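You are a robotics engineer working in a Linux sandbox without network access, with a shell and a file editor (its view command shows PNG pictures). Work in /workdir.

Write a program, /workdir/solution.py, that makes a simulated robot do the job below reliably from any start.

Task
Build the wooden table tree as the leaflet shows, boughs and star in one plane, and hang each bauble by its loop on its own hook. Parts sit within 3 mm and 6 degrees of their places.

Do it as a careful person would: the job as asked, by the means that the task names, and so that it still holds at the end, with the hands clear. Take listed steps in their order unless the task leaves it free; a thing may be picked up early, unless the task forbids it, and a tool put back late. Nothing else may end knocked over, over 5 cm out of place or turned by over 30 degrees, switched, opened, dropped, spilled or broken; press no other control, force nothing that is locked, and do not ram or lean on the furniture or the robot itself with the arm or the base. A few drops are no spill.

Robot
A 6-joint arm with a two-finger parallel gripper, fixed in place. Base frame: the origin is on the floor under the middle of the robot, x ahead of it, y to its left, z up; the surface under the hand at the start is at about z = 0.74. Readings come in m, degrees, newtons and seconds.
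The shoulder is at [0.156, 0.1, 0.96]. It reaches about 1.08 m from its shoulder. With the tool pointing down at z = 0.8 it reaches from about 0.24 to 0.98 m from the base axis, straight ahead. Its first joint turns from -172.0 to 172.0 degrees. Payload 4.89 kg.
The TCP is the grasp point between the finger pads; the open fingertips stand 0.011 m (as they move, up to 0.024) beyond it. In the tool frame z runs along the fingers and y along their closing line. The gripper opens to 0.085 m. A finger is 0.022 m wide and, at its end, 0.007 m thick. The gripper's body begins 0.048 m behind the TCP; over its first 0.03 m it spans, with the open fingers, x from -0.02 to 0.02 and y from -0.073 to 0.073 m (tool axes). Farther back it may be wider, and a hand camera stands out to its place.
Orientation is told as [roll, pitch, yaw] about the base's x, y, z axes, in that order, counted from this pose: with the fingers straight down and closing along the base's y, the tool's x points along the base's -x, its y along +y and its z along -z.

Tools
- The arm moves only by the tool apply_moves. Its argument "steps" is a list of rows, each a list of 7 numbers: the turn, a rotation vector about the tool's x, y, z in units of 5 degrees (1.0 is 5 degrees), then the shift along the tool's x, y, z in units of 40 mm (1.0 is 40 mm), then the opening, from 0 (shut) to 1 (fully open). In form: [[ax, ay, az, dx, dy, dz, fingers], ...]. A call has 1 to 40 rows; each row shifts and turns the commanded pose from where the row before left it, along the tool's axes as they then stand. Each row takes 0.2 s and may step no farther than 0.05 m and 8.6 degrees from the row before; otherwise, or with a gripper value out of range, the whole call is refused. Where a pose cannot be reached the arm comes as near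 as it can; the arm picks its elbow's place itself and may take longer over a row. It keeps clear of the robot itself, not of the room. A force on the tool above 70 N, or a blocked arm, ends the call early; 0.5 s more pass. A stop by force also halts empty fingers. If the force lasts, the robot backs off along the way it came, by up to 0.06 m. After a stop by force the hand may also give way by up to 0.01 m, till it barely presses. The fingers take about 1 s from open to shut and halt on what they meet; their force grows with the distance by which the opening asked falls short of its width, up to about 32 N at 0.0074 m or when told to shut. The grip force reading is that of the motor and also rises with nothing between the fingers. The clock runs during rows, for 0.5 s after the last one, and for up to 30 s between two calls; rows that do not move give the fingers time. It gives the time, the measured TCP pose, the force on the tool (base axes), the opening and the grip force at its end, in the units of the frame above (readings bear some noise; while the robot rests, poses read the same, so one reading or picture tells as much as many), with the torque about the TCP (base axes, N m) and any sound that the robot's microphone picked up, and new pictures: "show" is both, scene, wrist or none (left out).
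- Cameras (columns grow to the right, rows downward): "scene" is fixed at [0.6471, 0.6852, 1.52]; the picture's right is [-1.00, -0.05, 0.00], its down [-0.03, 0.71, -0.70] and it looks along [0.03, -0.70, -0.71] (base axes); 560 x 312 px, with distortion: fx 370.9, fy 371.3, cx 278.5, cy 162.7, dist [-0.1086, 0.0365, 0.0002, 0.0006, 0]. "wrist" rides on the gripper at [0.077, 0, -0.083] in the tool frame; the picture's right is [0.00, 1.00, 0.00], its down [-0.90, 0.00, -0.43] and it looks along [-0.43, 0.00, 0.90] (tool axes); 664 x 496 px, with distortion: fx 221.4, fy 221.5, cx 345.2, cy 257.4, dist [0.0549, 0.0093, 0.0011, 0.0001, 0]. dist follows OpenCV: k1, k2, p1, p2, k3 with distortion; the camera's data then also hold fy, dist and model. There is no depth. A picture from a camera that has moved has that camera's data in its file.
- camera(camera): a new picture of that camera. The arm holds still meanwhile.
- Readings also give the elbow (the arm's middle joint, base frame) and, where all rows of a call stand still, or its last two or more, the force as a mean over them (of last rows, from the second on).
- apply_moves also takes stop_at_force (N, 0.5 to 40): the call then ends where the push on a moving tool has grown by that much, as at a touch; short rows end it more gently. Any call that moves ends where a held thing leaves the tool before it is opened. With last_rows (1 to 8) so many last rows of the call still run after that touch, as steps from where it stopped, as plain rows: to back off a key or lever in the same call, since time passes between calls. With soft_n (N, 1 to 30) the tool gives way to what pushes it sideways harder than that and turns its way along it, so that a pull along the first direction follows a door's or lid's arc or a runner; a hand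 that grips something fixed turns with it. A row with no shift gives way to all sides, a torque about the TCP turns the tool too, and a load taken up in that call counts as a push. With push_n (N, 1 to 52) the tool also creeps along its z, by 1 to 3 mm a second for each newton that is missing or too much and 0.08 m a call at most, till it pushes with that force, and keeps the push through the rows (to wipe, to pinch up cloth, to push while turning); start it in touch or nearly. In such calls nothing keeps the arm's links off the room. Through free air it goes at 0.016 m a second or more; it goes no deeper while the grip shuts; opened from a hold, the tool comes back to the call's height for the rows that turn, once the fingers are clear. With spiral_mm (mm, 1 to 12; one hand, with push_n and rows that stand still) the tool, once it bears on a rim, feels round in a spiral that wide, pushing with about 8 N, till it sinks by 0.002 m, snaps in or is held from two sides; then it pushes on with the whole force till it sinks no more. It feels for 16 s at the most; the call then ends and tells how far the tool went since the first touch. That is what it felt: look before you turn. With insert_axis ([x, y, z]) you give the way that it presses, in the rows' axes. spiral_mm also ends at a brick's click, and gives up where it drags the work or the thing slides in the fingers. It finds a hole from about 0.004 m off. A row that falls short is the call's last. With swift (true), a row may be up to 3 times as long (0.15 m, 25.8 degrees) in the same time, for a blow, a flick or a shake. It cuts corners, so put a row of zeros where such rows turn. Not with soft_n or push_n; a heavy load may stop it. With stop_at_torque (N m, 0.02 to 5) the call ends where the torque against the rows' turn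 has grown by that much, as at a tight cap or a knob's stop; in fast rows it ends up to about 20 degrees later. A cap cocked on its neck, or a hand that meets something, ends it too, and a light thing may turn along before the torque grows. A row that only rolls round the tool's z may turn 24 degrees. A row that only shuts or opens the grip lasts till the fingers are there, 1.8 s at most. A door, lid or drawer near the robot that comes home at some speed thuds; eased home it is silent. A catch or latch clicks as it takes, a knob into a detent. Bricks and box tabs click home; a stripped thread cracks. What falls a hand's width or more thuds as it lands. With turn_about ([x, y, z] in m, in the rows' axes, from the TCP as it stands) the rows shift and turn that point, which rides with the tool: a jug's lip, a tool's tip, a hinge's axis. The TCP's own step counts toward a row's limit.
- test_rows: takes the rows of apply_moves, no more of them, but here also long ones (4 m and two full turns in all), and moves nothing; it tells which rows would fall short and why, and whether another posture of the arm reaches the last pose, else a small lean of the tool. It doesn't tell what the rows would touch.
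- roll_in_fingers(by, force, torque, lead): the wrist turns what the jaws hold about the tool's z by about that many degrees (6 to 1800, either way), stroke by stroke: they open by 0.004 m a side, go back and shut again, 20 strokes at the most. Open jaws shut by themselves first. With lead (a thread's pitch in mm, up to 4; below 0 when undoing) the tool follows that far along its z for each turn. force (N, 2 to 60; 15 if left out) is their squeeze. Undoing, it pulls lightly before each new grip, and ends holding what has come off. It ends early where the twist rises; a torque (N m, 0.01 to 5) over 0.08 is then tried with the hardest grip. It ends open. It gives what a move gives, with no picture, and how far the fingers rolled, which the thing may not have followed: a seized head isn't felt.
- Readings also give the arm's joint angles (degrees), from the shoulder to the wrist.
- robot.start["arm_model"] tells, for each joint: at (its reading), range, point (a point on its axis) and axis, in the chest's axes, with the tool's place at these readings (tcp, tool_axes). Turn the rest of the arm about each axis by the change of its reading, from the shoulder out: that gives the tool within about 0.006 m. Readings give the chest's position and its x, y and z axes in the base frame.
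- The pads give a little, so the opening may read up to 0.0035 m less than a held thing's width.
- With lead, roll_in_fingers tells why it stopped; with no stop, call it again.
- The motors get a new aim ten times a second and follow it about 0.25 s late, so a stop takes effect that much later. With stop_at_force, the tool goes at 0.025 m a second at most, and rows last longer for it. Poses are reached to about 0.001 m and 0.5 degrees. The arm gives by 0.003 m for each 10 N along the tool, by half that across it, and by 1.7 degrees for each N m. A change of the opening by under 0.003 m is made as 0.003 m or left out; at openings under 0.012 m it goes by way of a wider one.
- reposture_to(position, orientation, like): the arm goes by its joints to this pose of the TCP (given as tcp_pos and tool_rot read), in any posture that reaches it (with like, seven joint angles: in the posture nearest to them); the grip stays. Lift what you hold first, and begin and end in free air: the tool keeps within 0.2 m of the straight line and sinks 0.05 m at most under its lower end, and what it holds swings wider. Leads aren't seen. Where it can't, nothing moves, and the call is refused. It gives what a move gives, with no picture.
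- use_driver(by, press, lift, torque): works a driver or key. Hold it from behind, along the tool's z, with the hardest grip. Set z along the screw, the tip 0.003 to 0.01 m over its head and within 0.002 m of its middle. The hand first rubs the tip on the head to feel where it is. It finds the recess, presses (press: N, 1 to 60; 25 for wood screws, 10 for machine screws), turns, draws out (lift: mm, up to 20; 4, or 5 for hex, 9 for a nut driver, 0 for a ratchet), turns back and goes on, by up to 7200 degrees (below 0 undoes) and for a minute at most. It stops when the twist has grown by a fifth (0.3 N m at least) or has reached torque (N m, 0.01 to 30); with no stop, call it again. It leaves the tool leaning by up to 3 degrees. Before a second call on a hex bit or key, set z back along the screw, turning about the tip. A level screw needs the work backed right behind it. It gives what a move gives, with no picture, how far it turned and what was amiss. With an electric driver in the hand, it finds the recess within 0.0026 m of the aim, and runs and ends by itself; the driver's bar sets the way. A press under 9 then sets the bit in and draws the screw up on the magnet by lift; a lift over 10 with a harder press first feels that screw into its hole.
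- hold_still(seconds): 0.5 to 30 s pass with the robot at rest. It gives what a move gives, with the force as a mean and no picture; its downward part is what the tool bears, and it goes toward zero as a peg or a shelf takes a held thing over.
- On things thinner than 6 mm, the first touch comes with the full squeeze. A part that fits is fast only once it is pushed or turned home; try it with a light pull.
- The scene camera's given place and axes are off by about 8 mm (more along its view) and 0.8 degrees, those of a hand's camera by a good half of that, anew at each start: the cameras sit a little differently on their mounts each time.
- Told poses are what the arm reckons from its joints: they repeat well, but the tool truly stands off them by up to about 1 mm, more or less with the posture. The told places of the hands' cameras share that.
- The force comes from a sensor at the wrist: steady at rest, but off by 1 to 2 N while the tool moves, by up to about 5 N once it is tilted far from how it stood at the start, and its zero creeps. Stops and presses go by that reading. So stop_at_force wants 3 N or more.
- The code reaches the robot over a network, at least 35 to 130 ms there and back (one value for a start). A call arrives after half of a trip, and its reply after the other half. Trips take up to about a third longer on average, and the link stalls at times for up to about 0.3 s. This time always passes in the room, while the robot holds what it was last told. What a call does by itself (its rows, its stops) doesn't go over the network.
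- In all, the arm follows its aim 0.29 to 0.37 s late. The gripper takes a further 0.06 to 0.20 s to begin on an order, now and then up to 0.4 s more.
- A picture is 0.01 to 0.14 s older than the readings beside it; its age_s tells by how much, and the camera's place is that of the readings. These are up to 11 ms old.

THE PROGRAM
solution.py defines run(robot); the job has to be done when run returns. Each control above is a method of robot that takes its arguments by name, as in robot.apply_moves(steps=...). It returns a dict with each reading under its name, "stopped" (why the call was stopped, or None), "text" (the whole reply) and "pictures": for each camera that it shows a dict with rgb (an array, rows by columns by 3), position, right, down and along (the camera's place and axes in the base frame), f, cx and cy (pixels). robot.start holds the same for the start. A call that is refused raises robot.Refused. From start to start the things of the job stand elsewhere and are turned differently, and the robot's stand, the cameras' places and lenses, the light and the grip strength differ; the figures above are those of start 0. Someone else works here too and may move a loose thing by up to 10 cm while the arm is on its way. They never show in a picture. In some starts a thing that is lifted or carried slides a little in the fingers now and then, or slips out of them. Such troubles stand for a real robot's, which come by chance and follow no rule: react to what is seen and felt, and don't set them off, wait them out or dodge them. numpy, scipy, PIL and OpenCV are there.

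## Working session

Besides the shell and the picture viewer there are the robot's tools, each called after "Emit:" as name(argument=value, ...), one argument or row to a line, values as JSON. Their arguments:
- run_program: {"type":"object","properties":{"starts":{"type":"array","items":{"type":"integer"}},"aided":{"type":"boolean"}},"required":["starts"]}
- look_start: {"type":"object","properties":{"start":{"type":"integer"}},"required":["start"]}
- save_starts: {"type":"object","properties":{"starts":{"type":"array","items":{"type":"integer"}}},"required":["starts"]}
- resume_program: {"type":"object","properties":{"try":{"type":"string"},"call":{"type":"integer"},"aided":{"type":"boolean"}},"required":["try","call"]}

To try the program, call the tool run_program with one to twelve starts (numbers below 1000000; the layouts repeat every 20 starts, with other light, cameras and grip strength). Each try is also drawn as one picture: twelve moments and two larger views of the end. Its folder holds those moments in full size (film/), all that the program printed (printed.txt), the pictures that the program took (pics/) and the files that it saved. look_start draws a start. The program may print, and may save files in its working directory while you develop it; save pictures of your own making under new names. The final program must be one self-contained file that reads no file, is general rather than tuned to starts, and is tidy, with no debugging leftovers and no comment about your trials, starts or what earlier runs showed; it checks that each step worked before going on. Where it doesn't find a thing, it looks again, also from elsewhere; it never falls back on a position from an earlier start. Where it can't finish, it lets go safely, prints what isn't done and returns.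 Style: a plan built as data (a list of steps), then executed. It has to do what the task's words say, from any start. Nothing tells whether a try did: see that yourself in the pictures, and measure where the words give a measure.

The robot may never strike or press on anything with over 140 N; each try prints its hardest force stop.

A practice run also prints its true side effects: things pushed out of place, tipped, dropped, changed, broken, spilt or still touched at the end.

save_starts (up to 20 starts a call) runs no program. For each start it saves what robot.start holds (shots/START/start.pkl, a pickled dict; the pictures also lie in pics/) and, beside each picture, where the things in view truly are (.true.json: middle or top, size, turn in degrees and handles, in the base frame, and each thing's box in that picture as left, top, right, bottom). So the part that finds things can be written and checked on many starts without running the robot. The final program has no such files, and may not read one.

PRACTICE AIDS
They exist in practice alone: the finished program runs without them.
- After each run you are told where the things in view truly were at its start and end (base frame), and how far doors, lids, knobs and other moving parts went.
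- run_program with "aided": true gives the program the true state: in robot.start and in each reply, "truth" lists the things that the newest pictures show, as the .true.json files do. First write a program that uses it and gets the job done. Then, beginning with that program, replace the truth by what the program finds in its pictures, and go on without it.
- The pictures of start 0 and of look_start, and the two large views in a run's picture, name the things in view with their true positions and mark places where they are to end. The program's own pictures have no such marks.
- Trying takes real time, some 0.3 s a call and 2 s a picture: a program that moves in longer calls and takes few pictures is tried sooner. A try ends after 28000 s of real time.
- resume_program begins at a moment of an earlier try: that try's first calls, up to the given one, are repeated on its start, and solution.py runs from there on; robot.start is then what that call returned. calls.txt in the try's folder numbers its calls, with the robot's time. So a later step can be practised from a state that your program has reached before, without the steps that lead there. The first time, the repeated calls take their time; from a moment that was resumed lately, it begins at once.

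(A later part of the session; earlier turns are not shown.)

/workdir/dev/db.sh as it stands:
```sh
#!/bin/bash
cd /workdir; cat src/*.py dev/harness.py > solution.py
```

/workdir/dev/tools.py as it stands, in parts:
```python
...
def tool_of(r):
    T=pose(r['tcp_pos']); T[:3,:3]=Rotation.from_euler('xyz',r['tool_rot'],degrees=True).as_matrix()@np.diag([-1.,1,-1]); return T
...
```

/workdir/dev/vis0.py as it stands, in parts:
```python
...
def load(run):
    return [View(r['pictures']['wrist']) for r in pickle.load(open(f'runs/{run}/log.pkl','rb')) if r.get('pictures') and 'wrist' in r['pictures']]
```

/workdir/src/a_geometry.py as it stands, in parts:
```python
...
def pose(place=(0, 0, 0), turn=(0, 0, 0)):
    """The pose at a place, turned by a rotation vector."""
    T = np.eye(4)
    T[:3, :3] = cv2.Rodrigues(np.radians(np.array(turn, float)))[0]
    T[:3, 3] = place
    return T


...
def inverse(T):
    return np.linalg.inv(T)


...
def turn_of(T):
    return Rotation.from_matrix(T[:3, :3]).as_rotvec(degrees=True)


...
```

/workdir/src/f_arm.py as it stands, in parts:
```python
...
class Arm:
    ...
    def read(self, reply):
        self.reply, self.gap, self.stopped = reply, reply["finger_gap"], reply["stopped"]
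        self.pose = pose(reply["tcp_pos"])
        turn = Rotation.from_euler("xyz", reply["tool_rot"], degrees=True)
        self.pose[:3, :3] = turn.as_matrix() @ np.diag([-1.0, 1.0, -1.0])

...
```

View /workdir/runs/010_start0/film.png

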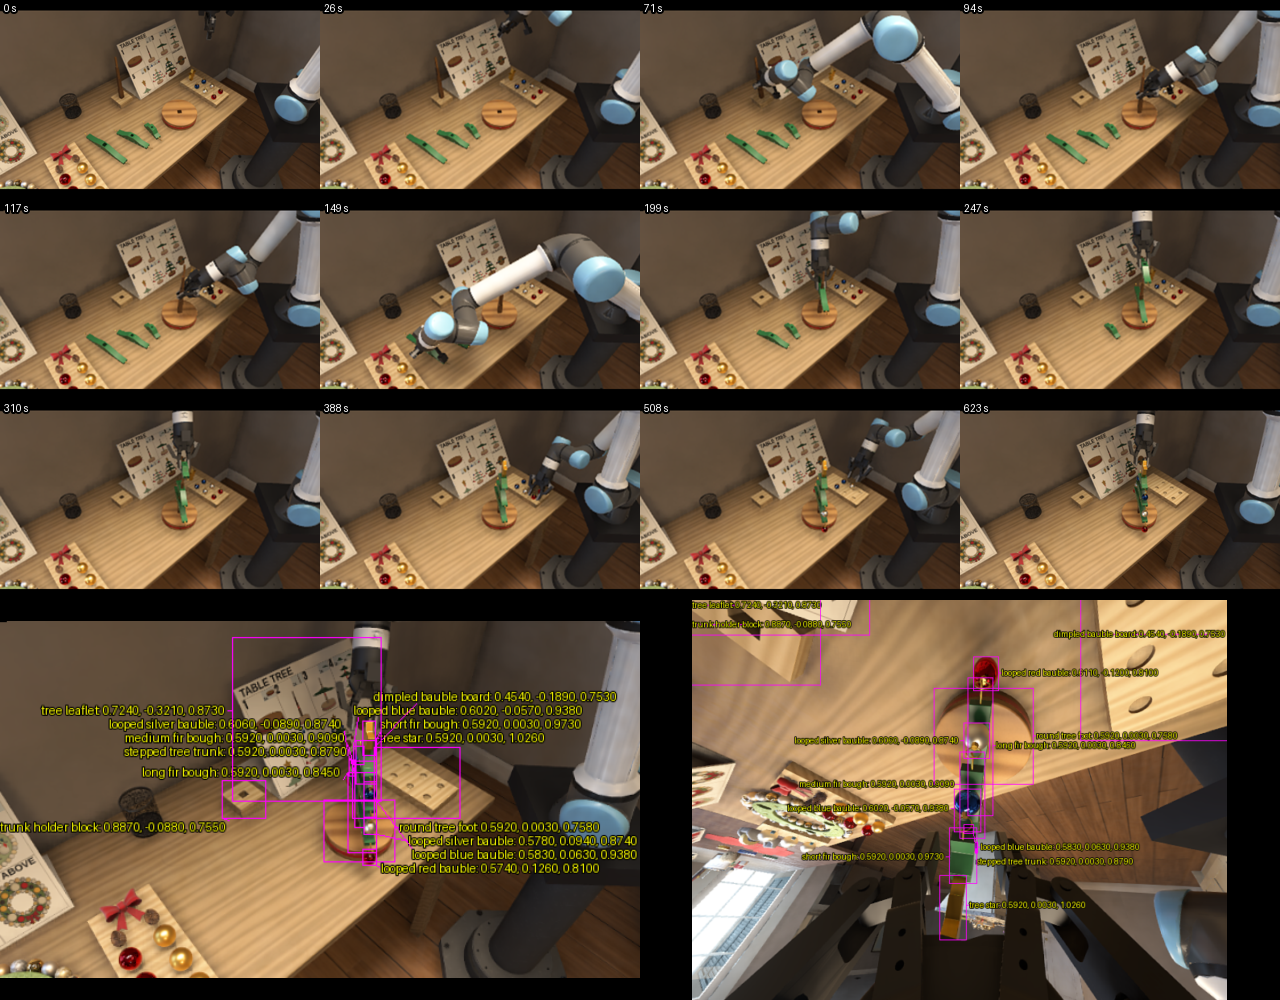

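```bash
cd /workdir; cp solution.py dev/v1_solution.py; cut -c1-210 runs/010_start0/trace.txt | sed -n 1,135p; tail -1 runs/010_start0/trace.txt
```

```text
== survey  after #0
    #1 t=1.1 2r  [ 480.3 -218.3 1149.9] F[0.7, -0.1, 0.6] gap 0.0504  
    #2 t=3.4 8r {'show': 'wrist'} [ 526.3  -62.8 1149.8] F[-0.3, -0.6, 0.5] gap 0.0504  
  find FOOT [592.19  -0.76 740.  ] yaw 8.04 up [0. 0.] 0.2s
    #3 t=6.2 9r {'show': 'wrist'} [ 561.9 -141.2 1100.3] F[0.5, 0.2, 0.5] gap 0.0504  
    #4 t=9.7 14r {'show': 'wrist'} [ 512.2   -0.7 1120.7] F[-0.7, -1.0, 0.5] gap 0.0504  
    #5 t=12.7 11r {'show': 'wrist'} [ 622.3  179.6 1118.9] F[-0.3, -0.4, 0.5] gap 0.0504  
  find_leaflet  [ 639.16 -265.93  740.  ] yaw -131.00 up [0. 0.] 0.0s
    #6 t=16.6 12r {'show': 'wrist'} [ 700.6 -148.1 1080.1] F[0.3, 0.4, 0.1] gap 0.0504  
    #7 t=19.3 10r {'show': 'wrist'} [ 530.6 -343.6 1079.4] F[0.2, 0.5, 0.1] gap 0.0504  
    #8 t=22.9 14r {'show': 'wrist'} [ 538.3 -336.3 1069.6] F[-0.4, -0.5, 0.4] gap 0.0504  
    #9 t=26.2 13r {'show': 'wrist'} [ 585.7 -220.7 1071.4] F[-0.6, 0.0, 1.2] gap 0.0504  
    #10 t=29.5 13r {'show': 'wrist'} [ 695.6 -155.8 1069. ] F[0.2, -0.2, 0.3] gap 0.0504  
    #11 t=36.0 28r {'show': 'wrist'} [ 639.4 -266.  1089.8] F[0.3, 0.4, 0.2] gap 0.0504  
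    #12 t=42.1 27r {'show': 'wrist'} [ 639.4 -266.1 1090. ] F[-0.4, -0.1, 0.2] gap 0.0504  
  find_leaflet  [ 648.92 -255.09  740.  ] yaw -131.00 up [0. 0.] 0.1s
  find FOOT [592.18   3.24 740.  ] yaw 9.52 up [0. 0.] 1.1s
  find TRUNK [885.53 -87.3  745.  ] yaw 47.98 up [0. 0.] 2.7s
  find long bough [907.82 205.86 740.  ] yaw 148.05 up [0. 0.] 1.6s
  find medium bough [798.71 151.17 740.  ] yaw 153.78 up [0. 0.] 1.6s
  find short bough [715.89 101.11 740.  ] yaw 131.03 up [0. 0.] 1.2s
  find_board  [ 455.07 -188.98  740.  ] yaw -133.44 up [0. 0.] 0.8s
== take trunk after #12
  way trunk cost 0.00 n1 lean 48 grip [  0.   0. 115.] att [0. 0. 0.] 0.0s
    #13 t=58.7 20r  [852.6 -58.1 900.3] F[-0.7, -0.8, 1.9] gap 0.0364  
    #14 t=60.4 5r {'show': 'wrist'} [875.9 -31.3 899.4] F[-0.6, -1.2, 2.2] gap 0.0364  
    #15 t=62.5 6r {'show': 'wrist'} [829.  -83.7 900. ] F[-0.6, -0.5, 1.7] gap 0.0364  
  fit0 TRUNK v2 sup 0.86 moved [0.81 0.62 0.08] [-0.    0.05  0.75] doubt [0.72 0.19 0.22 0.13 0.47 0.57] -> [886.55 -87.38 745.08] yaw -41.27 up [ 0.04 -0.03]
  fit1 TRUNK v2 sup 0.82 moved [0.95 0.36 0.1 ] [  0.02   0.01 -18.62] doubt [0.68 0.32 0.22 0.16 0.46 0.66] -> [886.55 -87.32 745.1 ] yaw -40.64 up [-0.   -0.03]
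  fit2 TRUNK v2 sup 0.87 moved [0.51 0.84 0.07] [-0.03  0.09 20.36] doubt [0.69 0.31 0.22 0.16 0.47 0.58] -> [886.51 -87.36 745.07] yaw -41.66 up [ 0.08 -0.06]
  fit3 TRUNK v2 sup 0.39 moved [ 3.24 -0.34 -0.03] [  0.22  -0.11 -14.17] doubt [0.65 0.59 0.26 0.29 0.43 1.64] -> [888.75 -87.75 744.97] yaw -16.19 up [-0.15 -0.2 ]
  fit4 TRUNK v2 sup 0.49 moved [ 2.82  1.08 -0.02] [-0.21 -0.06 10.61] doubt [0.63 0.54 0.26 0.31 0.41 1.1 ] -> [886.99 -89.95 744.98] yaw -71.40 up [0.19 0.1 ]
    #16 t=63.9 2r  [853.  -57.8 900.5] F[-0.8, -1.1, 1.8] gap 0.0364  
    #17 t=67.2 13r {'stop_at_force': 5} [886.2 -87.4 860.4] F[-1.0, -0.8, 2.1] gap 0.0364  
    #18 t=68.7 4r {'show': 'wrist'} [886.4 -87.4 860.6] F[-0.7, -0.5, 1.7] gap 0.0364  
  fit5 TRUNK v1 sup 0.89 moved [-0.93 -0.24  0.11] [-0.02 -0.03  0.09] doubt [1.44 0.5  0.22 0.12 0.75 2.64] -> [885.66 -86.92 745.19] yaw -41.57 up [ 0.07 -0.02]
  fit6 TRUNK v3 sup 0.84 moved [0.06 0.04 0.05] [ 0.05 -0.23  0.98] doubt [0.7  0.14 0.17 0.08 0.43 0.56] -> [886.58 -87.38 745.13] yaw -40.68 up [-0.13  0.05]
    #19 t=70.6 2r  [886.4 -87.4 860.6] F[-0.8, -0.3, 2.1] gap 0.016  
    #20 t=72.5 6r  [886.5 -87.5 910.7] F[-1.1, -0.8, 1.0] gap 0.016  
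== seat trunk after #20
  way trunk cost 0.00 n1 lean 48 grip [  0.14  -0.04 115.47] att [0. 0. 0.] 0.0s
    #21 t=76.8 16r  [592.6   2.7 910.9] F[-1.6, -1.7, 1.0] gap 0.016  
    #22 t=78.5 5r {'show': 'wrist'} [584.5  52.6 910.6] F[-0.6, -1.6, 0.5] gap 0.016  
    #23 t=80.7 7r {'show': 'wrist'} [599.5 -46.3 911.6] F[-1.1, -1.2, 1.6] gap 0.016  
  fit7 TRUNK v1 sup 0.91 moved [0.09 0.15 0.04] [-0.27 -0.02 -0.35] doubt [0.21 0.3  0.13 0.1  0.22 1.55] -> [599.48 -46.15 796.17] yaw 8.90 up [-0.1   0.28]
  fit8 TRUNK v1 sup 0.90 moved [0.3 0.1 0. ] [-0.29 -0.21 -0.61] doubt [0.33 0.33 0.17 0.1  0.38 1.77] -> [599.7  -46.17 796.13] yaw 8.64 up [-0.29  0.27]
  fit9 FOOT v2 sup 0.83 moved [-0.08  0.3  -0.12] [ 0.    0.   -0.47] doubt [0.2  0.1  0.19 0.   0.   0.76] -> [592.05   3.52 739.88] yaw 9.05 up [0. 0.]
  fit10 FOOT_HOLE v2 sup 1.00 moved [ 0.16 -0.03 -0.22] [ 0.    0.   -0.11] doubt [0.23 0.1  0.23 0.   0.   0.73] -> [592.21   3.51 739.66] yaw 8.94 up [0. 0.]
    #24 t=82.7 6r  [592.2   2.9 911.5] F[-1.2, -1.7, 0.3] gap 0.016  
    #25 t=83.8 2r  [592.3   2.9 911.5] F[-1.3, -1.7, 0.7] gap 0.016  
    #26 t=84.9 2r  [592.5   1.8 910.3] F[-1.4, -1.6, 0.9] gap 0.016  
    #27 t=86.0 2r  [592.2   2.8 911.3] F[-1.3, -1.8, 0.5] gap 0.016  
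    #28 t=87.2 2r  [592.5   1.7 911.1] F[-1.3, -1.6, 1.2] gap 0.016  
    #29 t=88.3 2r  [592.6   2.9 911. ] F[-1.3, -1.6, 1.1] gap 0.016  
    #30 t=89.8 4r {'stop_at_force': 3.5} [592.4   2.8 894.4] F[-1.3, -1.7, 1.1] gap 0.016  
    #31 t=90.9 2r  [592.4   3.  894.3] F[-1.2, -1.8, 1.1] gap 0.016  
    #32 t=92.0 2r  [592.5   2.7 892.8] F[-1.0, -1.4, 1.1] gap 0.016  
    #33 t=93.1 2r  [592.6   3.6 893.4] F[-1.1, -1.4, 1.1] gap 0.016  
    #34 t=94.2 2r  [592.6   3.6 893.4] F[-1.1, -1.4, 1.2] gap 0.016  
    #35 t=95.3 2r  [592.6   3.6 893.4] F[-1.4, -1.7, 1.4] gap 0.016  
    #36 t=96.4 2r  [591.7   2.7 894.4] F[-1.1, -1.5, 1.2] gap 0.016  
    #37 t=98.3 11r {'stop_at_force': 3.5} [592.4   2.9 890.4] F[-1.2, -1.6, 1.0] gap 0.016 stopped in row 6: the force on the tool changed by as much as was asked; the commanded pose now lies on the row's line,
    #38 t=99.4 2r  [592.6   2.9 893.3] F[-0.9, -1.8, 0.7] gap 0.016  
    #39 t=100.5 2r  [593.3   2.  893.8] F[-0.8, -1.8, 0.7] gap 0.016  
    #40 t=101.7 2r  [593.3   2.1 893.7] F[-0.9, -1.8, 0.5] gap 0.016  
    #41 t=102.8 2r  [593.4   3.1 893.7] F[-1.0, -1.6, 0.7] gap 0.016  
    #42 t=104.0 2r  [592.3   2.1 893.4] F[-1.2, -1.6, 1.3] gap 0.016  
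    #43 t=105.1 2r  [593.5   3.2 893.6] F[-1.4, -1.5, 0.8] gap 0.016  
    #44 t=106.7 10r {'stop_at_force': 3.5} [593.    3.1 890.7] F[-0.9, -2.0, 1.0] gap 0.016 stopped in row 5: the force on the tool changed by as much as was asked; the commanded pose now lies on the row's line
    #45 t=107.8 2r  [593.1   2.9 893.5] F[-0.6, -1.9, 1.0] gap 0.016  
    #46 t=108.9 2r  [593.1   3.9 893.6] F[-0.9, -2.0, 0.7] gap 0.016  
    #47 t=110.1 2r  [593.2   3.9 893.6] F[-1.0, -1.9, 0.7] gap 0.016  
    #48 t=111.2 2r  [592.    3.8 893.5] F[-1.0, -1.6, 1.1] gap 0.016  
    #49 t=112.2 2r  [593.1   3.8 894.5] F[-1.4, -1.7, 1.1] gap 0.016  
    #50 t=113.4 2r  [593.    4.  893.3] F[-1.4, -1.7, 0.8] gap 0.016  
    #51 t=115.0 10r {'stop_at_force': 3.5} [592.6   4.5 890.4] F[-1.2, -2.1, 1.6] gap 0.016 stopped in row 6: the force on the tool changed by as much as was asked; the commanded pose now lies on the row's line
    #52 t=116.1 2r  [592.6   3.2 893.6] F[-0.9, -1.8, 1.2] gap 0.016  
    #53 t=117.2 2r  [590.9   3.1 893.6] F[-1.1, -2.0, 0.8] gap 0.016  
    #54 t=118.4 2r  [590.9   3.1 893.6] F[-1.0, -2.0, 1.1] gap 0.016  
    #55 t=119.6 2r  [591.9   2.1 893.4] F[-1.5, -1.9, 1.0] gap 0.016  
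    #56 t=120.7 2r  [590.9   3.  894.2] F[-1.8, -1.8, 1.0] gap 0.016  
    #57 t=121.8 2r  [591.9   3.  892.8] F[-1.9, -2.0, 1.3] gap 0.016  
    #58 t=123.4 9r {'stop_at_force': 3.5} [591.6   2.7 890.3] F[-1.1, -2.2, 0.6] gap 0.016 stopped in row 5: the force on the tool changed by as much as was asked; the commanded pose now lies on the row's line,
    #59 t=124.5 2r  [592.    3.2 894. ] F[-1.4, -1.7, 0.4] gap 0.016  
    #60 t=125.6 2r  [592.    3.2 893.8] F[-1.3, -1.9, 0.6] gap 0.016  
    #61 t=126.7 2r  [592.    3.2 893.8] F[-1.4, -2.1, 0.4] gap 0.016  
    #62 t=127.8 2r  [591.9   3.1 892.5] F[-0.9, -2.0, 0.7] gap 0.016  
    #63 t=129.0 2r  [592.9   3.3 893.7] F[-1.0, -1.5, 0.3] gap 0.016  
    #64 t=130.1 2r  [592.    3.1 893.4] F[-0.7, -1.5, 0.8] gap 0.016  
    #65 t=132.8 10r {'stop_at_force': 3.5} [591.9   3.3 884.2] F[-1.2, -2.4, 0.9] gap 0.016  
    #66 t=134.5 5r {'stop_at_force': 3.5} [591.9   2.7 865.4] F[-0.3, -1.7, 1.2] gap 0.016  
    #67 t=136.4 8r {'stop_at_force': 3.5} [591.4   2.8 861.7] F[0.1, -1.6, 2.1] gap 0.016 stopped in row 7: the force on the tool changed by as much as was asked; the commanded pose now lies on the row's line, 
== let_go trunk after #67
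    #68 t=137.9 2r  [591.4   2.8 861.8] F[-0.9, -1.6, 1.6] gap 0.0364  
    #69 t=140.2 8r {'show': 'wrist'} [547.1  -3.3 902.1] F[-0.8, -1.7, 0.9] gap 0.0364  
  fit11 TRUNK v1 sup 0.93 moved [-0.11 -0.35 -0.95] [-0.1   0.21 -0.04] doubt [0.83 0.36 0.17 0.09 0.35 1.7 ] -> [591.38   3.56 745.32] yaw 8.87 up [ 0.07 -0.06]
  way long bough cost 0.24 n1 lean 30 grip [-28.28   0.    29.28] att [0. 0. 0.] 0.1s
  way medium bough cost 0.12 n1 lean 30 grip [-20.28   0.    29.28] att [0. 0. 0.] 0.0s
  way short bough cost 0.32 n1 lean 35 grip [-22.09   0.    28.93] att [0. 0. 0.] 0.0s
  way star cost 0.00 n2 lean 25 grip [ 0.  0. 56.] att [0. 0. 0.] 0.0s
  way red bauble 1 cost 0.13 n1 lean 30 grip [-4.89  0.   18.03] att [  0.   0. 180.] 0.0s
  way red bauble 2 cost 1.23 n2 lean 20 grip [-1.93  0.   18.08] att [15.  0.  0.] 0.2s
  way silver bauble 1 cost 0.13 n1 lean 30 grip [-4.89  0.   18.03] att [  0.   0. 180.] 0.0s
  way silver bauble 2 cost 0.20 n2 lean 25 grip [-3.39  0.   18.16] att [0. 0. 0.] 0.0s
  way blue bauble 1 cost 0.13 n2 lean 30 grip [-4.89  0.   18.03] att [  0.   0. 180.] 0.0s
  way blue bauble 2 cost 0.13 n2 lean 30 grip [-4.89  0.   18.03] att [0. 0. 0.] 0.0s
  way long bough cost 0.24 n1 lean 30 grip [-28.28   0.    29.28] att [0. 0. 0.] 0.1s
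  way medium bough cost 0.12 n1 lean 30 grip [-20.28   0.    29.28] att [0. 0. 0.] 0.0s
  way short bough cost 0.08 n1 lean 30 grip [-12.28   0.    29.28] att [0. 0. 0.] 0.0s
  way star cost 0.00 n2 lean 25 grip [ 0.  0. 56.] att [0. 0. 0.] 0.0s
  way red bauble 1 cost 0.13 n2 lean 30 grip [-4.89  0.   18.03] att [  0.   0. 180.] 0.0s
  way red bauble 2 cost 0.13 n2 lean 30 grip [-4.89  0.   18.03] att [0. 0. 0.] 0.0s
  way silver bauble 1 cost 0.13 n1 lean 30 grip [-4.89  0.   18.03] att [  0.   0. 180.] 0.0s
  way silver bauble 2 cost 0.13 n2 lean 30 grip [-4.89  0.   18.03] att [0. 0. 0.] 0.0s
  way blue bauble 1 cost 0.13 n1 lean 30 grip [-4.89  0.   18.03] att [  0.   0. 180.] 0.0s
  way blue bauble 2 cost 0.13 n2 lean 30 grip [-4.89  0.   18.03] att [0. 0. 0.] 0.0s
== take long bough after #69
  way long bough cost 0.24 n1 lean 30 grip [-28.28   0.    29.28] att [0. 0. 0.] 0.1s
    #70 t=147.1 24r  [884.  220.4 817.1] F[-0.4, -1.1, 1.3] gap 0.0445  
    #71 t=148.8 5r {'show': 'wrist'} [902.2 250.4 819.1] F[-0.3, -0.6, 1.1] gap 0.0445  
    #72 t=150.7 6r {'show': 'wrist'} [865.7 190.9 819.4] F[-0.4, -0.6, 1.2] gap 0.0445  
  fit12 long bough v2 sup 0.79 moved [ 0.48  0.01 -0.33] [ 0.    0.   -0.06] doubt [0.06 0.07 0.09 0.   0.   0.06] -> [908.24 205.62 739.67] yaw -32.01 up [0. 0.]
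    #73 t=152.0 2r  [883.6 220.5 818.7] F[-0.6, -1.1, 1.3] gap 0.0445  
    #74 t=154.7 10r {'stop_at_force': 5} [884.1 221.8 769.7] F[-0.5, -0.4, 1.2] gap 0.0445  
    #75 t=156.2 4r {'show': 'wrist'} [885.2 220.5 768.2] F[-0.4, -1.0, 1.3] gap 0.0445  
  fit13 long bough v1 sup 0.92 moved [-0.08  0.14  0.04] [ 0.    0.   -0.01] doubt [0.1  0.1  0.14 0.   0.   0.07] -> [908.24 205.78 739.7 ] yaw -32.02 up [0. 0.]
  fit14 long bough v3 sup 0.82 moved [-0.03  0.03 -0.03] [ 0.    0.   -0.05] doubt [0.05 0.06 0.08 0.   0.   0.04] -> [908.23 205.66 739.64] yaw -32.06 up [0. 0.]
    #76 t=158.1 2r  [885.2 220.5 768.4] F[-0.6, -1.0, 1.7] gap 0.0241  
    #77 t=160.0 6r  [884.9 220.5 817.8] F[-0.5, -0.7, 0.7] gap 0.0241  
== seat long bough after #77
  way long bough cost 0.00 n1 lean 30 grip [-27.39   0.35  28.56] att [0. 0. 0.] 0.0s
    #78 t=166.0 24r  [ 596.6  -25.  1061. ] F[-0.1, -0.6, -1.2] gap 0.0241  
    #79 t=167.7 5r {'show': 'wrist'} [ 546.2  -31.4 1059.7] F[0.0, -0.4, -1.1] gap 0.0241  
    #80 t=169.8 7r {'show': 'wrist'} [ 645.1  -16.3 1060.1] F[0.1, -0.9, -1.1] gap 0.0241  
  fit15 long bough v1 sup 0.82 moved [ 0.69  1.33 -0.22] [ 0.14  0.19 -0.03] doubt [0.13 0.49 0.16 0.89 0.15 0.22] -> [ 639.72   11.38 1031.42] yaw 98.80 up [0.31 0.04]
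real 849s cpu 28s
```

```bash
cd /workdir && sed -n '136,$p' runs/010_start0/trace.txt | grep -v "^    #.*r  \[" | sed 's/stopped in row \([0-9]*\).*/STOP\1/; s/{.stop_at_force.: /sf/; s/doubt \[[^]]*\]//' | grep -v "show" | cut -c1-150 | head -130; grep -m1 "stopped in row" runs/010_start0/trace.txt
```

```text
  fit16 long bough v1 sup 0.79 moved [ 0.89  1.16 -0.38] [-0.14  0.12 -0.09]  -> [ 639.86   11.61 1031.26] yaw 98.75 up [ 0.04 -0.08]
  fit17 TRUNK v2 sup 0.93 moved [ 0.5  -0.32  0.24] [-0.14 -0.04 -0.25]  -> [591.62   4.1  745.56] yaw 98.62 up [-0.07 -0.12]
    #87 t=179.0 4r sf3.5} [ 596.4  -24.1 1043.8] F[0.0, -0.5, -0.7] gap 0.0241  
    #94 t=188.5 11r sf3.5} [ 596.8  -24.1 1033. ] F[0.1, -0.4, -1.3] gap 0.0241  
    #95 t=193.6 22r sf3.5} [596.2 -23.5 923.3] F[-0.3, -0.7, -0.9] gap 0.0241  
    #102 t=202.9 10r sf3.5} [596.9 -23.9 913.8] F[-0.3, -0.6, -1.0] gap 0.0241  
    #103 t=206.4 14r sf3.5} [596.4 -23.6 860.6] F[-0.5, -1.7, 0.7] gap 0.0241  
    #104 t=208.5 8r sf3.5} [596.2 -24.  856.6] F[-0.7, -0.9, 0.5] gap 0.0241 STOP7
== let_go long bough after #104
  fit18 long bough v1 sup 0.89 moved [-0.74 -0.44 -0.28] [0.01 1.21 0.15]  -> [591.65   3.27 827.83] yaw 98.65 up [-0.14  0.79]
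== take medium bough after #106
  way medium bough cost 0.12 n1 lean 30 grip [-20.28   0.    29.28] att [0. 0. 0.] 0.0s
  fit19 medium bough v2 sup 0.78 moved [ 0.63  0.18 -0.03] [ 0.    0.   -0.14]  -> [798.07 151.28 739.97] yaw 153.64 up [0. 0.]
    #111 t=224.5 11r sf5} [816.2 142.1 768.4] F[0.1, 0.2, 0.0] gap 0.0445  
  fit20 medium bough v1 sup 0.80 moved [ 0.17  0.16 -0.32] [ 0.    0.   -0.01]  -> [797.85 151.22 739.65] yaw 153.63 up [0. 0.]
  fit21 medium bough v3 sup 0.75 moved [ 0.08  0.03 -0.18] [ 0.    0.   -0.09]  -> [797.99 151.29 739.79] yaw 153.55 up [0. 0.]
== seat medium bough after #114
  way medium bough cost 0.00 n1 lean 30 grip [-20.36  -0.2   29.91] att [0. 0. 0.] 0.0s
  fit22 medium bough v1 sup 0.86 moved [ 0.17  0.41 -0.15] [-0.27  0.12  0.02]  -> [ 639.64   10.96 1031.68] yaw 98.57 up [-0.27 -0.03]
  fit23 medium bough v1 sup 0.86 moved [ 0.57  0.36 -0.28] [-0.3  -0.05 -0.03]  -> [ 639.63   11.36 1031.55] yaw 98.52 up [-0.28 -0.19]
  fit24 TRUNK v2 sup 0.91 moved [ 0.3  -0.16 -0.01] [-0.01 -0.03  0.01]  -> [591.74   4.42 745.55] yaw 98.63 up [-0.07 -0.15]
    #120 t=242.6 4r sf3.5} [ 595.3  -16.8 1044.2] F[-0.4, -0.5, -1.1] gap 0.0241  
    #127 t=251.9 10r sf3.5} [ 595.8  -16.9 1035. ] F[0.0, -0.7, -1.0] gap 0.0241  
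    #128 t=254.6 10r sf3.5} [594.9 -16.7 988.4] F[0.1, -0.7, -1.0] gap 0.0241  
    #135 t=263.9 10r sf3.5} [596.  -15.5 979.2] F[-0.5, -0.2, -0.4] gap 0.0241  
    #136 t=267.4 14r sf3.5} [595.9 -17.3 924.8] F[0.2, -0.7, -0.7] gap 0.0241  
    #137 t=269.5 7r sf3.5} [594.8 -16.1 921.4] F[-0.1, -0.5, -0.1] gap 0.0241 STOP7
== let_go medium bough after #137
  fit25 medium bough v1 sup 0.90 moved [-0.39 -0.1  -0.07] [-0.21  0.52  0.1 ]  -> [591.14   3.83 891.34] yaw 98.56 up [-0.2   0.41]
== take short bough after #139
  way short bough cost 0.08 n1 lean 30 grip [-12.28   0.    29.28] att [0. 0. 0.] 0.0s
  fit26 short bough v2 sup 0.86 moved [ 1.07  0.34 -0.36] [ 0.   0.  -0.1]  -> [714.93 101.69 739.64] yaw 130.93 up [0. 0.]
    #144 t=284.7 10r sf5} [723.1  92.1 768.8] F[0.4, -0.2, -0.3] gap 0.0445  
  fit27 short bough v1 sup 0.78 moved [-0.37  0.31  0.14] [0.  0.  0.1]  -> [714.93 101.2  739.78] yaw 131.02 up [0. 0.]
  fit28 short bough v3 sup 0.83 moved [ 0.04  0.07 -0.07] [ 0.    0.   -0.04]  -> [714.85 101.68 739.57] yaw 130.88 up [0. 0.]
== seat short bough after #147
  way short bough cost 0.00 n1 lean 30 grip [-12.72   0.1   29.23] att [0. 0. 0.] 0.0s
  fit29 short bough v1 sup 0.82 moved [0.03 0.58 0.1 ] [-0.34  0.02 -0.35]  -> [ 640.69   10.65 1031.96] yaw 98.39 up [-0.54 -0.46]
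  fit30 short bough v1 sup 0.83 moved [ 0.74  0.42 -0.05] [-0.53 -0.37 -0.32]  -> [ 640.74   11.37 1031.81] yaw 98.41 up [-0.66 -0.88]
  fit31 TRUNK v2 sup 0.90 moved [0.   0.03 0.  ] [ 0.01  0.03 -0.13]  -> [591.71   4.42 745.55] yaw 98.51 up [-0.07 -0.12]
    #157 t=306.8 4r sf3.5} [ 593.9   -9.  1043.6] F[0.3, -0.7, -0.5] gap 0.0241  
    #164 t=316.1 10r sf3.5} [ 594.2   -8.  1033.5] F[-0.2, -1.1, -0.8] gap 0.0241  
    #165 t=319.2 12r sf3.5} [593.9  -8.3 988.7] F[-0.4, -0.5, -0.5] gap 0.0241  
    #166 t=321.4 8r sf3.5} [593.9  -9.  984.8] F[-0.1, -0.6, 0.1] gap 0.0241 STOP8
== let_go short bough after #166
  fit32 short bough v1 sup 0.84 moved [ 0.04 -0.14 -0.1 ] [0.01 0.46 0.24]  -> [591.51   3.58 955.58] yaw 98.52 up [-0.14  0.46]
== take star after #168
  way star cost 0.00 n2 lean 25 grip [ 0.  0. 56.] att [0. 0. 0.] 0.0s
  fit33 STAR v2 sup 0.81 moved [-0.36  0.73 -0.35] [-0.08  0.03 -0.42]  -> [ 521.1  -251.99  765.65] yaw 46.15 up [-0.04  0.08]
    #173 t=335.9 11r sf5} [ 520.5 -252.9  821.6] F[-0.5, -1.4, 0.3] gap 0.0339  
  fit34 STAR v1 sup 0.88 moved [-1.11  0.02  0.06] [-0.    0.02  0.69]  -> [ 520.31 -252.78  765.71] yaw 46.84 up [-0.03  0.1 ]
  fit35 STAR v3 sup 0.83 moved [ 0.01 -0.06 -0.24] [-0.06  0.12  0.25]  -> [ 521.15 -252.03  765.41] yaw 46.40 up [0.   0.21]
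== seat star after #176
  way star cost 0.00 n1 lean 25 grip [-0.43  0.49 55.99] att [0. 0. 0.] 0.0s
  fit36 STAR v1 sup 0.71 moved [ 0.03  0.7  -0.12] [-0.69  0.02  0.39]  -> [ 640.14   10.46 1031.19] yaw 98.77 up [-0.59 -0.42]
  fit37 STAR v1 sup 0.72 moved [ 0.7   0.66 -0.41] [-0.7   0.02  0.41]  -> [ 640.08   11.13 1030.91] yaw 98.80 up [-0.61 -0.43]
  fit38 TRUNK v2 sup 0.85 moved [ 0.5  -0.2  -0.04] [-0.03 -0.15  0.01]  -> [591.83   4.95 745.51] yaw 98.51 up [-0.08 -0.27]
    #186 t=358.0 4r sf3.5} [ 592.4    3.1 1070. ] F[-0.3, -0.4, -0.4] gap 0.014  
    #193 t=367.4 10r sf3.5} [ 592.1    3.7 1060.1] F[-0.3, -0.7, 0.1] gap 0.014  
    #194 t=368.7 3r sf3.5} [ 592.3    3.6 1049.9] F[-0.1, -0.8, -0.8] gap 0.014  
    #195 t=371.1 8r sf3.5} [ 592.3    3.2 1045. ] F[0.2, -0.8, 0.0] gap 0.014 STOP8
== let_go star after #195
  fit39 STAR v1 sup 0.93 moved [ 0.33  0.09 -0.26] [-0.03  0.54  0.6 ]  -> [591.46   4.23 988.64] yaw 98.74 up [-0.35  0.17]
== take red bauble 1 after #197
  way red bauble 1 cost 0.13 n2 lean 30 grip [-4.89  0.   18.03] att [  0.   0. 180.] 0.0s
  fit40 BAUBLE v2 sup 0.87 moved [-0.11  0.67 -0.27] [-0.04 -0.32  0.02]  -> [ 413.41 -108.37  775.73] yaw 46.58 up [-0.25 -0.21]
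    #202 t=386.6 11r sf5} [ 410.7 -111.7  793.6] F[-0.8, -1.4, 0.3] gap 0.0423  
  fit41 BAUBLE v1 sup 0.87 moved [0.39 0.01 0.07] [-0.1   0.78 -0.18]  -> [ 413.67 -108.09  775.8 ] yaw 46.40 up [0.21 0.42]
  fit42 BAUBLE v3 sup 0.83 moved [ 0.13  0.03 -0.02] [ 0.04 -0.19 -0.1 ]  -> [ 413.48 -108.26  775.71] yaw 46.48 up [-0.35 -0.38]
== hang red bauble 1 after #205
  way red bauble 1 cost 0.00 n1 lean 30 grip [-4.18 -0.28 17.92] att [  0.   0. 180.] 0.0s
  fit43 BAUBLE v1 sup 0.83 moved [ 0.65 -0.34  0.82] [ 6.89  0.66 -0.12]  -> [538.74 152.73 814.28] yaw -81.70 up [-6.67 -0.72]
  fit44 BAUBLE v1 sup 0.67 moved [ 2.57 -0.65 -0.02] [ 5.28  1.17 -0.2 ]  -> [538.71 150.78 813.47] yaw -81.77 up [-5.02 -0.99]
  fit45 long bough v2 sup 0.92 moved [-1.24  0.16  0.1 ] [ 0.55 -0.21 -0.12]  -> [591.87   2.64 827.88] yaw 98.42 up [0.42 0.51]
    #215 t=411.0 7r sf3.5} [574.  141.6 828.8] F[-0.2, 0.0, 0.8] gap 0.0277  
    #216 t=412.7 5r sf3.5} [574.6 130.7 822.3] F[0.0, 0.3, 1.3] gap 0.0277  
    #217 t=413.9 2r sf3.5} [575.5 131.8 818.4] F[0.4, -0.2, 0.7] gap 0.0277  
== let_go red bauble 1 after #217
  fit46 BAUBLE v1 sup 0.71 moved [-0.84 -1.54 -0.51] [-3.2   1.35 -0.1 ]  -> [575.08 124.95 800.  ] yaw 98.30 up [-2.93  1.38]
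== take red bauble 2 after #219
  way red bauble 2 cost 0.13 n2 lean 30 grip [-4.89  0.   18.03] att [0. 0. 0.] 0.0s
  fit47 BAUBLE v2 sup 0.87 moved [-0.35  0.78 -0.38] [-0.23  0.83 -0.36]  -> [ 371.92 -152.04  775.62] yaw 46.20 up [0.41 0.76]
    #224 t=431.9 11r sf5} [ 369.1 -155.4  793.7] F[-0.3, -1.1, 0.2] gap 0.042  
  fit48 BAUBLE v1 sup 0.77 moved [ 1.15 -0.03 -0.24] [ 0.63 -0.02 -0.68]  -> [ 372.73 -151.23  775.36] yaw 45.52 up [0.84 0.31]
  fit49 BAUBLE v3 sup 0.83 moved [ 0.28  0.01 -0.14] [ 0.06 -0.15 -0.02]  -> [ 372.11 -151.83  775.48] yaw 46.18 up [0.35 0.61]
== hang red bauble 2 after #227
  way red bauble 2 cost 0.00 n1 lean 31 grip [-4.94 -0.43 18.17] att [0. 0. 0.] 0.0s
  fit50 BAUBLE v1 sup 0.86 moved [0.1  0.04 0.88] [ 4.04  2.02 -0.2 ]  -> [ 643.84 -147.5   816.76] yaw 98.18 up [3.95 3.29]
  fit51 BAUBLE v1 sup 0.88 moved [-0.11 -0.02  1.  ] [ 3.75  1.24 -0.06]  -> [ 643.93 -147.69  816.88] yaw 98.27 up [3.78 2.49]
  fit52 long bough v2 sup 0.90 moved [-1.55  0.23  0.32] [ 0.27 -0.21  0.39]  -> [591.87   1.08 828.22] yaw 98.81 up [0.72 0.34]
    #237 t=453.4 7r sf3.5} [ 612.7 -139.   830.9] F[0.0, -1.4, -0.9] gap 0.0277  
    #238 t=455.2 5r sf3.5} [ 611.4 -127.7  825.5] F[-0.3, -1.5, -1.0] gap 0.0277  
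    #239 t=456.3 2r sf3.5} [ 611.3 -127.6  820.8] F[-0.5, -0.9, -0.6] gap 0.0277  
== let_go red bauble 2 after #239
  fit53 BAUBLE v1 sup 0.74 moved [ 1.2   0.87 -0.95] [1.2  0.67 1.39]  -> [ 609.55 -121.06  801.38] yaw 100.22 up [1.79 1.2 ]
== take silver bauble 1 after #241
  way silver bauble 1 cost 0.13 n1 lean 30 grip [-4.89  0.   18.03] att [  0.   0. 180.] 0.0s
  fit54 BAUBLE v2 sup 0.94 moved [-0.3   0.73 -0.03] [ 0.12 -0.19  0.17]  -> [ 453.9  -146.97  775.97] yaw 46.73 up [-0.05 -0.22]
    #246 t=471.5 10r sf5} [ 450.7 -150.3  794.1] F[-0.8, -1.5, -0.1] gap 0.042  
  fit55 BAUBLE v1 sup 0.78 moved [ 0.1   0.31 -0.09] [-0.11  0.46  0.24]  -> [ 453.75 -146.68  775.87] yaw 46.98 up [0.19 0.19]
  fit56 BAUBLE v3 sup 0.87 moved [ 0.02  0.13 -0.01] [ 0.15 -0.02 -0.34]  -> [ 453.82 -146.86  775.95] yaw 46.39 up [ 0.05 -0.34]
== hang silver bauble 1 after #249
  way silver bauble 1 cost 0.00 n1 lean 30 grip [-4.58 -0.02 18.16] att [  0.   0. 180.] 0.0s
  fit57 BAUBLE v1 sup 0.88 moved [0.2  0.22 0.24] [ 5.58  1.41 -0.86]  -> [543.99 121.14 878.13] yaw -82.24 up [-5.76 -1.64]
  fit58 BAUBLE v1 sup 0.71 moved [0.34 0.16 0.18] [ 3.9  -0.43 -0.  ]  -> [543.95 120.99 878.07] yaw -81.48 up [-4.36  0.39]
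  fit59 medium bough v2 sup 0.89 moved [-0.84 -0.68  0.35] [ 0.17  0.3  -0.02]  -> [592.02   3.31 891.66] yaw 98.42 up [-0.09  0.61]
    #259 t=495.4 7r sf3.5} [577.  111.3 893.2] F[0.4, 0.1, 0.5] gap 0.0277  
    #260 t=497.1 5r sf3.5} [579.7 100.  887.8] F[0.5, -0.1, 1.2] gap 0.0277  
    #261 t=498.2 2r sf3.5} [579.8 100.3 882.4] F[0.7, -0.5, 0.8] gap 0.0277  
== let_go silver bauble 1 after #261
  fit60 BAUBLE v1 sup 0.80 moved [-0.07  0.34 -0.47] [-0.25 -1.48  1.45]  -> [578.18  94.4  863.8 ] yaw 99.88 up [-0.09 -0.89]
== take silver bauble 2 after #263
  way silver bauble 2 cost 0.13 n2 lean 30 grip [-4.89  0.   18.03] att [0. 0. 0.] 0.0s
  fit61 BAUBLE v2 sup 0.94 moved [-0.39  0.9   0.13] [-0.02 -0.34 -0.11]  -> [ 412.46 -190.49  776.13] yaw 46.45 up [-0.25 -0.23]
    #268 t=516.0 11r sf5} [ 409.8 -194.3  793.9] F[-0.4, -1.6, 0.0] gap 0.042  
  fit62 BAUBLE v1 sup 0.68 moved [ 0.18  0.13 -0.3 ] [ 0.99  0.01 -1.18]  -> [ 412.49 -190.28  775.83] yaw 45.27 up [ 0.46 -0.91]
  fit63 BAUBLE v3 sup 0.82 moved [ 0.06  0.07 -0.12] [ 0.22  0.17 -0.04]  -> [ 412.45 -190.4   776.  ] yaw 46.41 up [ 0.02 -0.26]
== hang silver bauble 2 after #271
  way silver bauble 2 cost 0.00 n1 lean 30 grip [-4.99  0.57 17.61] att [0. 0. 0.] 0.0s
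  fit64 BAUBLE v1 sup 0.85 moved [0.29 1.03 0.54] [ 9.62  1.07 -0.93]  -> [ 639.04 -114.41  881.17] yaw 97.41 up [8.85 2.91]
  fit65 BAUBLE v1 sup 0.44 moved [ 1.37  0.92 -0.04] [ 3.55 -3.99 -0.04]  -> [ 639.   -113.33  880.58] yaw 98.12 up [ 3.58 -2.88]
  fit66 medium bough v2 sup 0.86 moved [ 1.85  0.52 -0.13] [-0.18 -1.47  0.23]  -> [591.23   5.06 891.51] yaw 98.66 up [-0.04 -0.87]
    #281 t=537.0 7r sf3.5} [ 605.1 -103.3  891.6] F[-0.3, -1.5, -0.8] gap 0.0277  
    #282 t=538.7 5r sf3.5} [603.7 -91.9 886.6] F[-0.4, -0.9, -0.3] gap 0.0277  
    #283 t=539.8 2r sf3.5} [603.5 -91.8 881.7] F[-0.1, -1.2, -0.6] gap 0.0277  
== let_go silver bauble 2 after #283
  fit67 BAUBLE v1 sup 0.73 moved [ 0.01  0.31 -0.12] [0.56 2.25 0.55]  -> [604.87 -86.01 863.62] yaw 99.22 up [0.16 1.45]
== take blue bauble 1 after #285
  way blue bauble 1 cost 0.64 n1 lean 30 grip [-4.89  0.   18.03] att [ 15.69  -0.   179.32] 0.0s
  fit68 BAUBLE v2 sup 0.82 moved [-0.51  0.75 -0.36] [-0.25  0.59  0.04]  -> [ 494.41 -185.62  775.64] yaw 46.60 up [0.23 0.6 ]
    #37 t=98.3 11r {'stop_at_force': 3.5} [592.4   2.9 890.4] F[-1.2, -1.6, 1.0] gap 0.016 stopped in row 6: the force on the tool changed by as much as was asked; the commanded pose now lies on the row's line, as far along as the tool got 
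```

```bash
cd /workdir && cat > dev/t19.py <<'E'
exec(open('dev/tools.py').read())
L=pickle.load(open('runs/010_start0/log.pkl','rb'))
for a,b in zip(L[23:66],L[24:67]):
    A,B=tool_of(a),tool_of(b); T=A.copy()
    for r in b['args']['steps']: T=T@pose(np.array(r[3:6])*.04,np.array(r[:3])*5)
    print(b['n'],'asked',(T-A)[:3,3]*1000,turn_of(T@inverse(A)),'did',(B-A)[:3,3]*1000,turn_of(B@inverse(A)),b['joint angles'])
E
python3 dev/t19.py; cat runs/010_start0/calls.txt | sed -n 24,27p | cut -c1-300
```

```text
24 asked [-7.07 49.09 -0.51] [0.28 0.1  0.04] did [-7.3 49.2 -0.1] [ 0.53  0.08 -0.01] [-25.9, 14.9, 0.0, 143.2, 200.3, 65.4, -24.4]
25 asked [ 0.19 -0.61 -0.41] [ 0. -0.  0.] did [0.1 0.  0. ] [ 0. -0.  0.] [-25.9, 14.9, 0.0, 143.1, 200.3, 65.4, -24.5]
26 asked [ 0.09 -0.61 -0.41] [ 0. -0.  0.] did [ 0.2 -1.1 -1.2] [ 0. -0.  0.] [-26.0, 15.1, 0.0, 143.2, 200.5, 65.3, -24.6]
27 asked [-0.11  0.49  0.79] [ 0. -0.  0.] did [-0.3  1.   1. ] [ 0. -0.  0.] [-25.9, 14.9, 0.0, 143.1, 200.3, 65.4, -24.5]
28 asked [ 0.19 -0.51 -0.21] [ 0. -0.  0.] did [ 0.3 -1.1 -0.2] [ 0. -0.  0.] [-26.0, 14.9, 0.0, 143.1, 200.3, 65.3, -24.6]
29 asked [-0.11  0.59 -0.01] [ 0. -0.  0.] did [ 0.1  1.2 -0.1] [ 0. -0.  0.] [-25.9, 15.0, 0.0, 143.1, 200.4, 65.4, -24.5]
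30 asked [ -0.17  -0.11 -16.91] [-0.25  0.02  0.05] did [ -0.2  -0.1 -16.6] [-0.07 -0.01  0.03] [-25.9, 18.6, 0.0, 143.5, 204.4, 65.4, -24.5]
31 asked [ 0.03 -0.01 -0.81] [-0.18  0.03  0.02] did [ 0.   0.2 -0.1] [-0.48  0.03 -0.02] [-25.6, 18.6, 0.0, 143.5, 204.6, 65.9, -24.6]
32 asked [ 0.03  0.39 -0.7 ] [-0.  0.  0.] did [ 0.1 -0.3 -1.5] [-0.  0.  0.] [-25.6, 18.9, 0.0, 143.5, 204.8, 65.9, -24.6]
33 asked [-0.07  0.69  0.8 ] [-0.  0.  0.] did [0.1 0.9 0.6] [ 0.02 -0.1   0.  ] [-25.5, 18.7, 0.0, 143.5, 204.8, 66.0, -24.5]
34 asked [-0.37 -0.24  0.2 ] [0. 0. 0.] did [0. 0. 0.] [-0.02  0.1   0.  ] [-25.5, 18.7, 0.0, 143.5, 204.8, 66.0, -24.5]
35 asked [-0.17 -0.21  0.2 ] [-0.  0.  0.] did [0. 0. 0.] [-0.  0.  0.] [-25.5, 18.7, 0.0, 143.5, 204.8, 66.0, -24.5]
36 asked [-0.17 -0.21  0.2 ] [-0.  0.  0.] did [-0.9 -0.9  1. ] [-0.  0.  0.] [-25.7, 18.5, 0.0, 143.6, 204.5, 65.9, -24.6]
37 asked [  0.73   0.09 -10.31] [ 0.3  -0.    0.04] did [ 0.7  0.2 -4. ] [ 0.07  0.01 -0.03] [-25.6, 19.4, 0.0, 143.6, 205.3, 65.9, -24.6]
38 asked [ 0.72 -0.    3.19] [ 0.23 -0.01  0.07] did [0.2 0.  2.9] [ 0.48 -0.03  0.02] [-25.9, 18.8, 0.0, 143.5, 204.5, 65.4, -24.4]
39 asked [ 0.48 -0.5   0.29] [ 0. -0.  0.] did [ 0.7 -0.9  0.5] [ 0. -0.  0.] [-25.9, 18.7, 0.0, 143.4, 204.2, 65.4, -24.5]
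40 asked [-0.22  0.4  -0.21] [ 0. -0.  0.] did [ 0.   0.1 -0.1] [ 0. -0.  0.] [-25.9, 18.7, 0.0, 143.4, 204.3, 65.4, -24.5]
41 asked [-0.22  0.3  -0.11] [ 0. -0.  0.] did [0.1 1.  0. ] [ 0. -0.  0.] [-25.7, 18.8, 0.0, 143.4, 204.4, 65.5, -24.3]
42 asked [-0.32 -0.7  -0.11] [ 0. -0.  0.] did [-1.1 -1.  -0.3] [ 0. -0.  0.] [-26.0, 18.7, 0.0, 143.5, 204.4, 65.3, -24.5]
43 asked [0.78 0.3  0.19] [ 0. -0.  0.] did [1.2 1.1 0.2] [ 0. -0.  0.] [-25.7, 18.8, 0.0, 143.4, 204.4, 65.5, -24.4]
44 asked [-0.38 -0.3  -9.51] [-0.25  0.02  0.05] did [-0.5 -0.1 -2.9] [-0.01  0.1  -0.  ] [-25.8, 19.3, 0.0, 143.5, 204.9, 65.5, -24.4]
45 asked [-0.32  0.34  2.89] [-0.23 -0.08  0.05] did [ 0.1 -0.2  2.8] [-0.48  0.03  0.48] [-25.8, 18.6, 0.0, 143.4, 204.1, 65.5, -25.1]
46 asked [-0.2   1.05  0.09] [0. 0. 0.] did [0.  1.  0.1] [0. 0. 0.] [-25.6, 18.6, 0.0, 143.4, 204.2, 65.6, -25.0]
47 asked [-0.2   0.05 -0.01] [0. 0. 0.] did [0.1 0.  0. ] [0. 0. 0.] [-25.6, 18.6, 0.0, 143.4, 204.2, 65.6, -25.0]
48 asked [-0.3   0.05 -0.01] [0. 0. 0.] did [-1.2 -0.1 -0.1] [0. 0. 0.] [-25.7, 18.6, 0.0, 143.5, 204.2, 65.5, -25.1]
49 asked [0.9  0.15 0.09] [0. 0. 0.] did [1.1 0.  1. ] [0. 0. 0.] [-25.6, 18.5, 0.0, 143.4, 204.0, 65.6, -25.0]
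50 asked [-0.2   0.15 -0.91] [0. 0. 0.] did [-0.1  0.2 -1.2] [0. 0. 0.] [-25.6, 18.7, 0.0, 143.4, 204.2, 65.6, -25.0]
51 asked [-0.32 -0.56 -9.21] [ 0.25 -0.11 -0.43] did [-0.4  0.5 -2.9] [-0.07 -0.01 -0.47] [-25.3, 19.3, 0.0, 143.5, 205.2, 66.2, -24.4]
52 asked [-0.61 -1.17  3.19] [ 0.31 -0.1   0.04] did [ 0.  -1.3  3.2] [ 0.54 -0.43  0.02] [-25.8, 19.0, 0.0, 143.6, 205.2, 65.3, -24.3]
53 asked [-1.27 -0.32 -0.01] [ 0. -0. -0.] did [-1.7 -0.1  0. ] [ 0. -0.  0.] [-26.0, 18.8, 0.0, 143.9, 205.3, 65.2, -24.4]
54 asked [ 0.43 -0.22 -0.01] [ 0. -0. -0.] did [0. 0. 0.] [ 0. -0.  0.] [-26.0, 18.9, 0.0, 143.9, 205.3, 65.2, -24.4]
55 asked [ 0.43 -0.22 -0.01] [ 0. -0. -0.] did [ 1.  -1.  -0.2] [ 0. -0.  0.] [-26.1, 18.9, 0.0, 143.7, 205.2, 65.2, -24.5]
56 asked [-0.57  0.78  0.19] [ 0. -0. -0.] did [-1.   0.9  0.8] [ 0. -0.  0.] [-26.0, 18.7, 0.0, 143.9, 205.2, 65.2, -24.5]
57 asked [ 0.43 -0.12 -0.61] [ 0. -0. -0.] did [ 1.   0.  -1.4] [ 0. -0.  0.] [-25.9, 19.1, 0.0, 143.7, 205.4, 65.3, -24.4]
58 asked [ 0.09  0.33 -8.71] [-0.22  0.33  0.02] did [-0.3 -0.3 -2.5] [0.05 0.11 0.07] [-26.0, 19.5, 0.0, 143.8, 205.7, 65.3, -24.5]
59 asked [ 0.14 -0.02  3.29] [-0.28  0.22 -0.05] did [0.4 0.5 3.7] [-0.54  0.43 -0.02] [-25.6, 18.5, 0.0, 143.5, 204.2, 66.0, -24.7]
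60 asked [ 0.16  0.01 -0.41] [0. 0. 0.] did [ 0.   0.  -0.2] [0. 0. 0.] [-25.6, 18.5, 0.0, 143.5, 204.3, 66.0, -24.7]
61 asked [ 0.16  0.01 -0.21] [0. 0. 0.] did [0. 0. 0.] [0. 0. 0.] [-25.6, 18.5, 0.0, 143.5, 204.3, 66.0, -24.7]
62 asked [ 0.16  0.01 -0.21] [0. 0. 0.] did [-0.1 -0.1 -1.3] [0. 0. 0.] [-25.6, 18.7, 0.0, 143.5, 204.5, 66.0, -24.7]
63 asked [0.26 0.11 1.09] [0. 0. 0.] did [1.  0.2 1.2] [-0.05 -0.11 -0.07] [-25.5, 18.6, 0.0, 143.4, 204.2, 66.0, -24.6]
64 asked [-0.96  0.01 -0.11] [ 0. -0. -0.] did [-0.9 -0.2 -0.3] [0.05 0.11 0.07] [-25.6, 18.6, 0.0, 143.5, 204.3, 66.0, -24.6]
65 asked [-0.26 -0.42 -9.31] [ 0.26 -0.21 -0.03] did [-0.1  0.2 -9.2] [ 0.3  -0.16 -0.01] [-25.7, 20.7, 0.0, 143.7, 206.7, 65.6, -24.5]
66 asked [ -0.16  -0.62 -19.11] [-0.03 -0.05 -0.03] did [  0.   -0.6 -18.8] [ 0.15 -0.08 -0.05] [-25.9, 24.8, 0.0, 143.9, 210.8, 65.4, -24.6]
24 82.7 s apply_moves
25 83.8 s apply_moves
26 84.9 s apply_moves
27 86.0 s apply_moves
```

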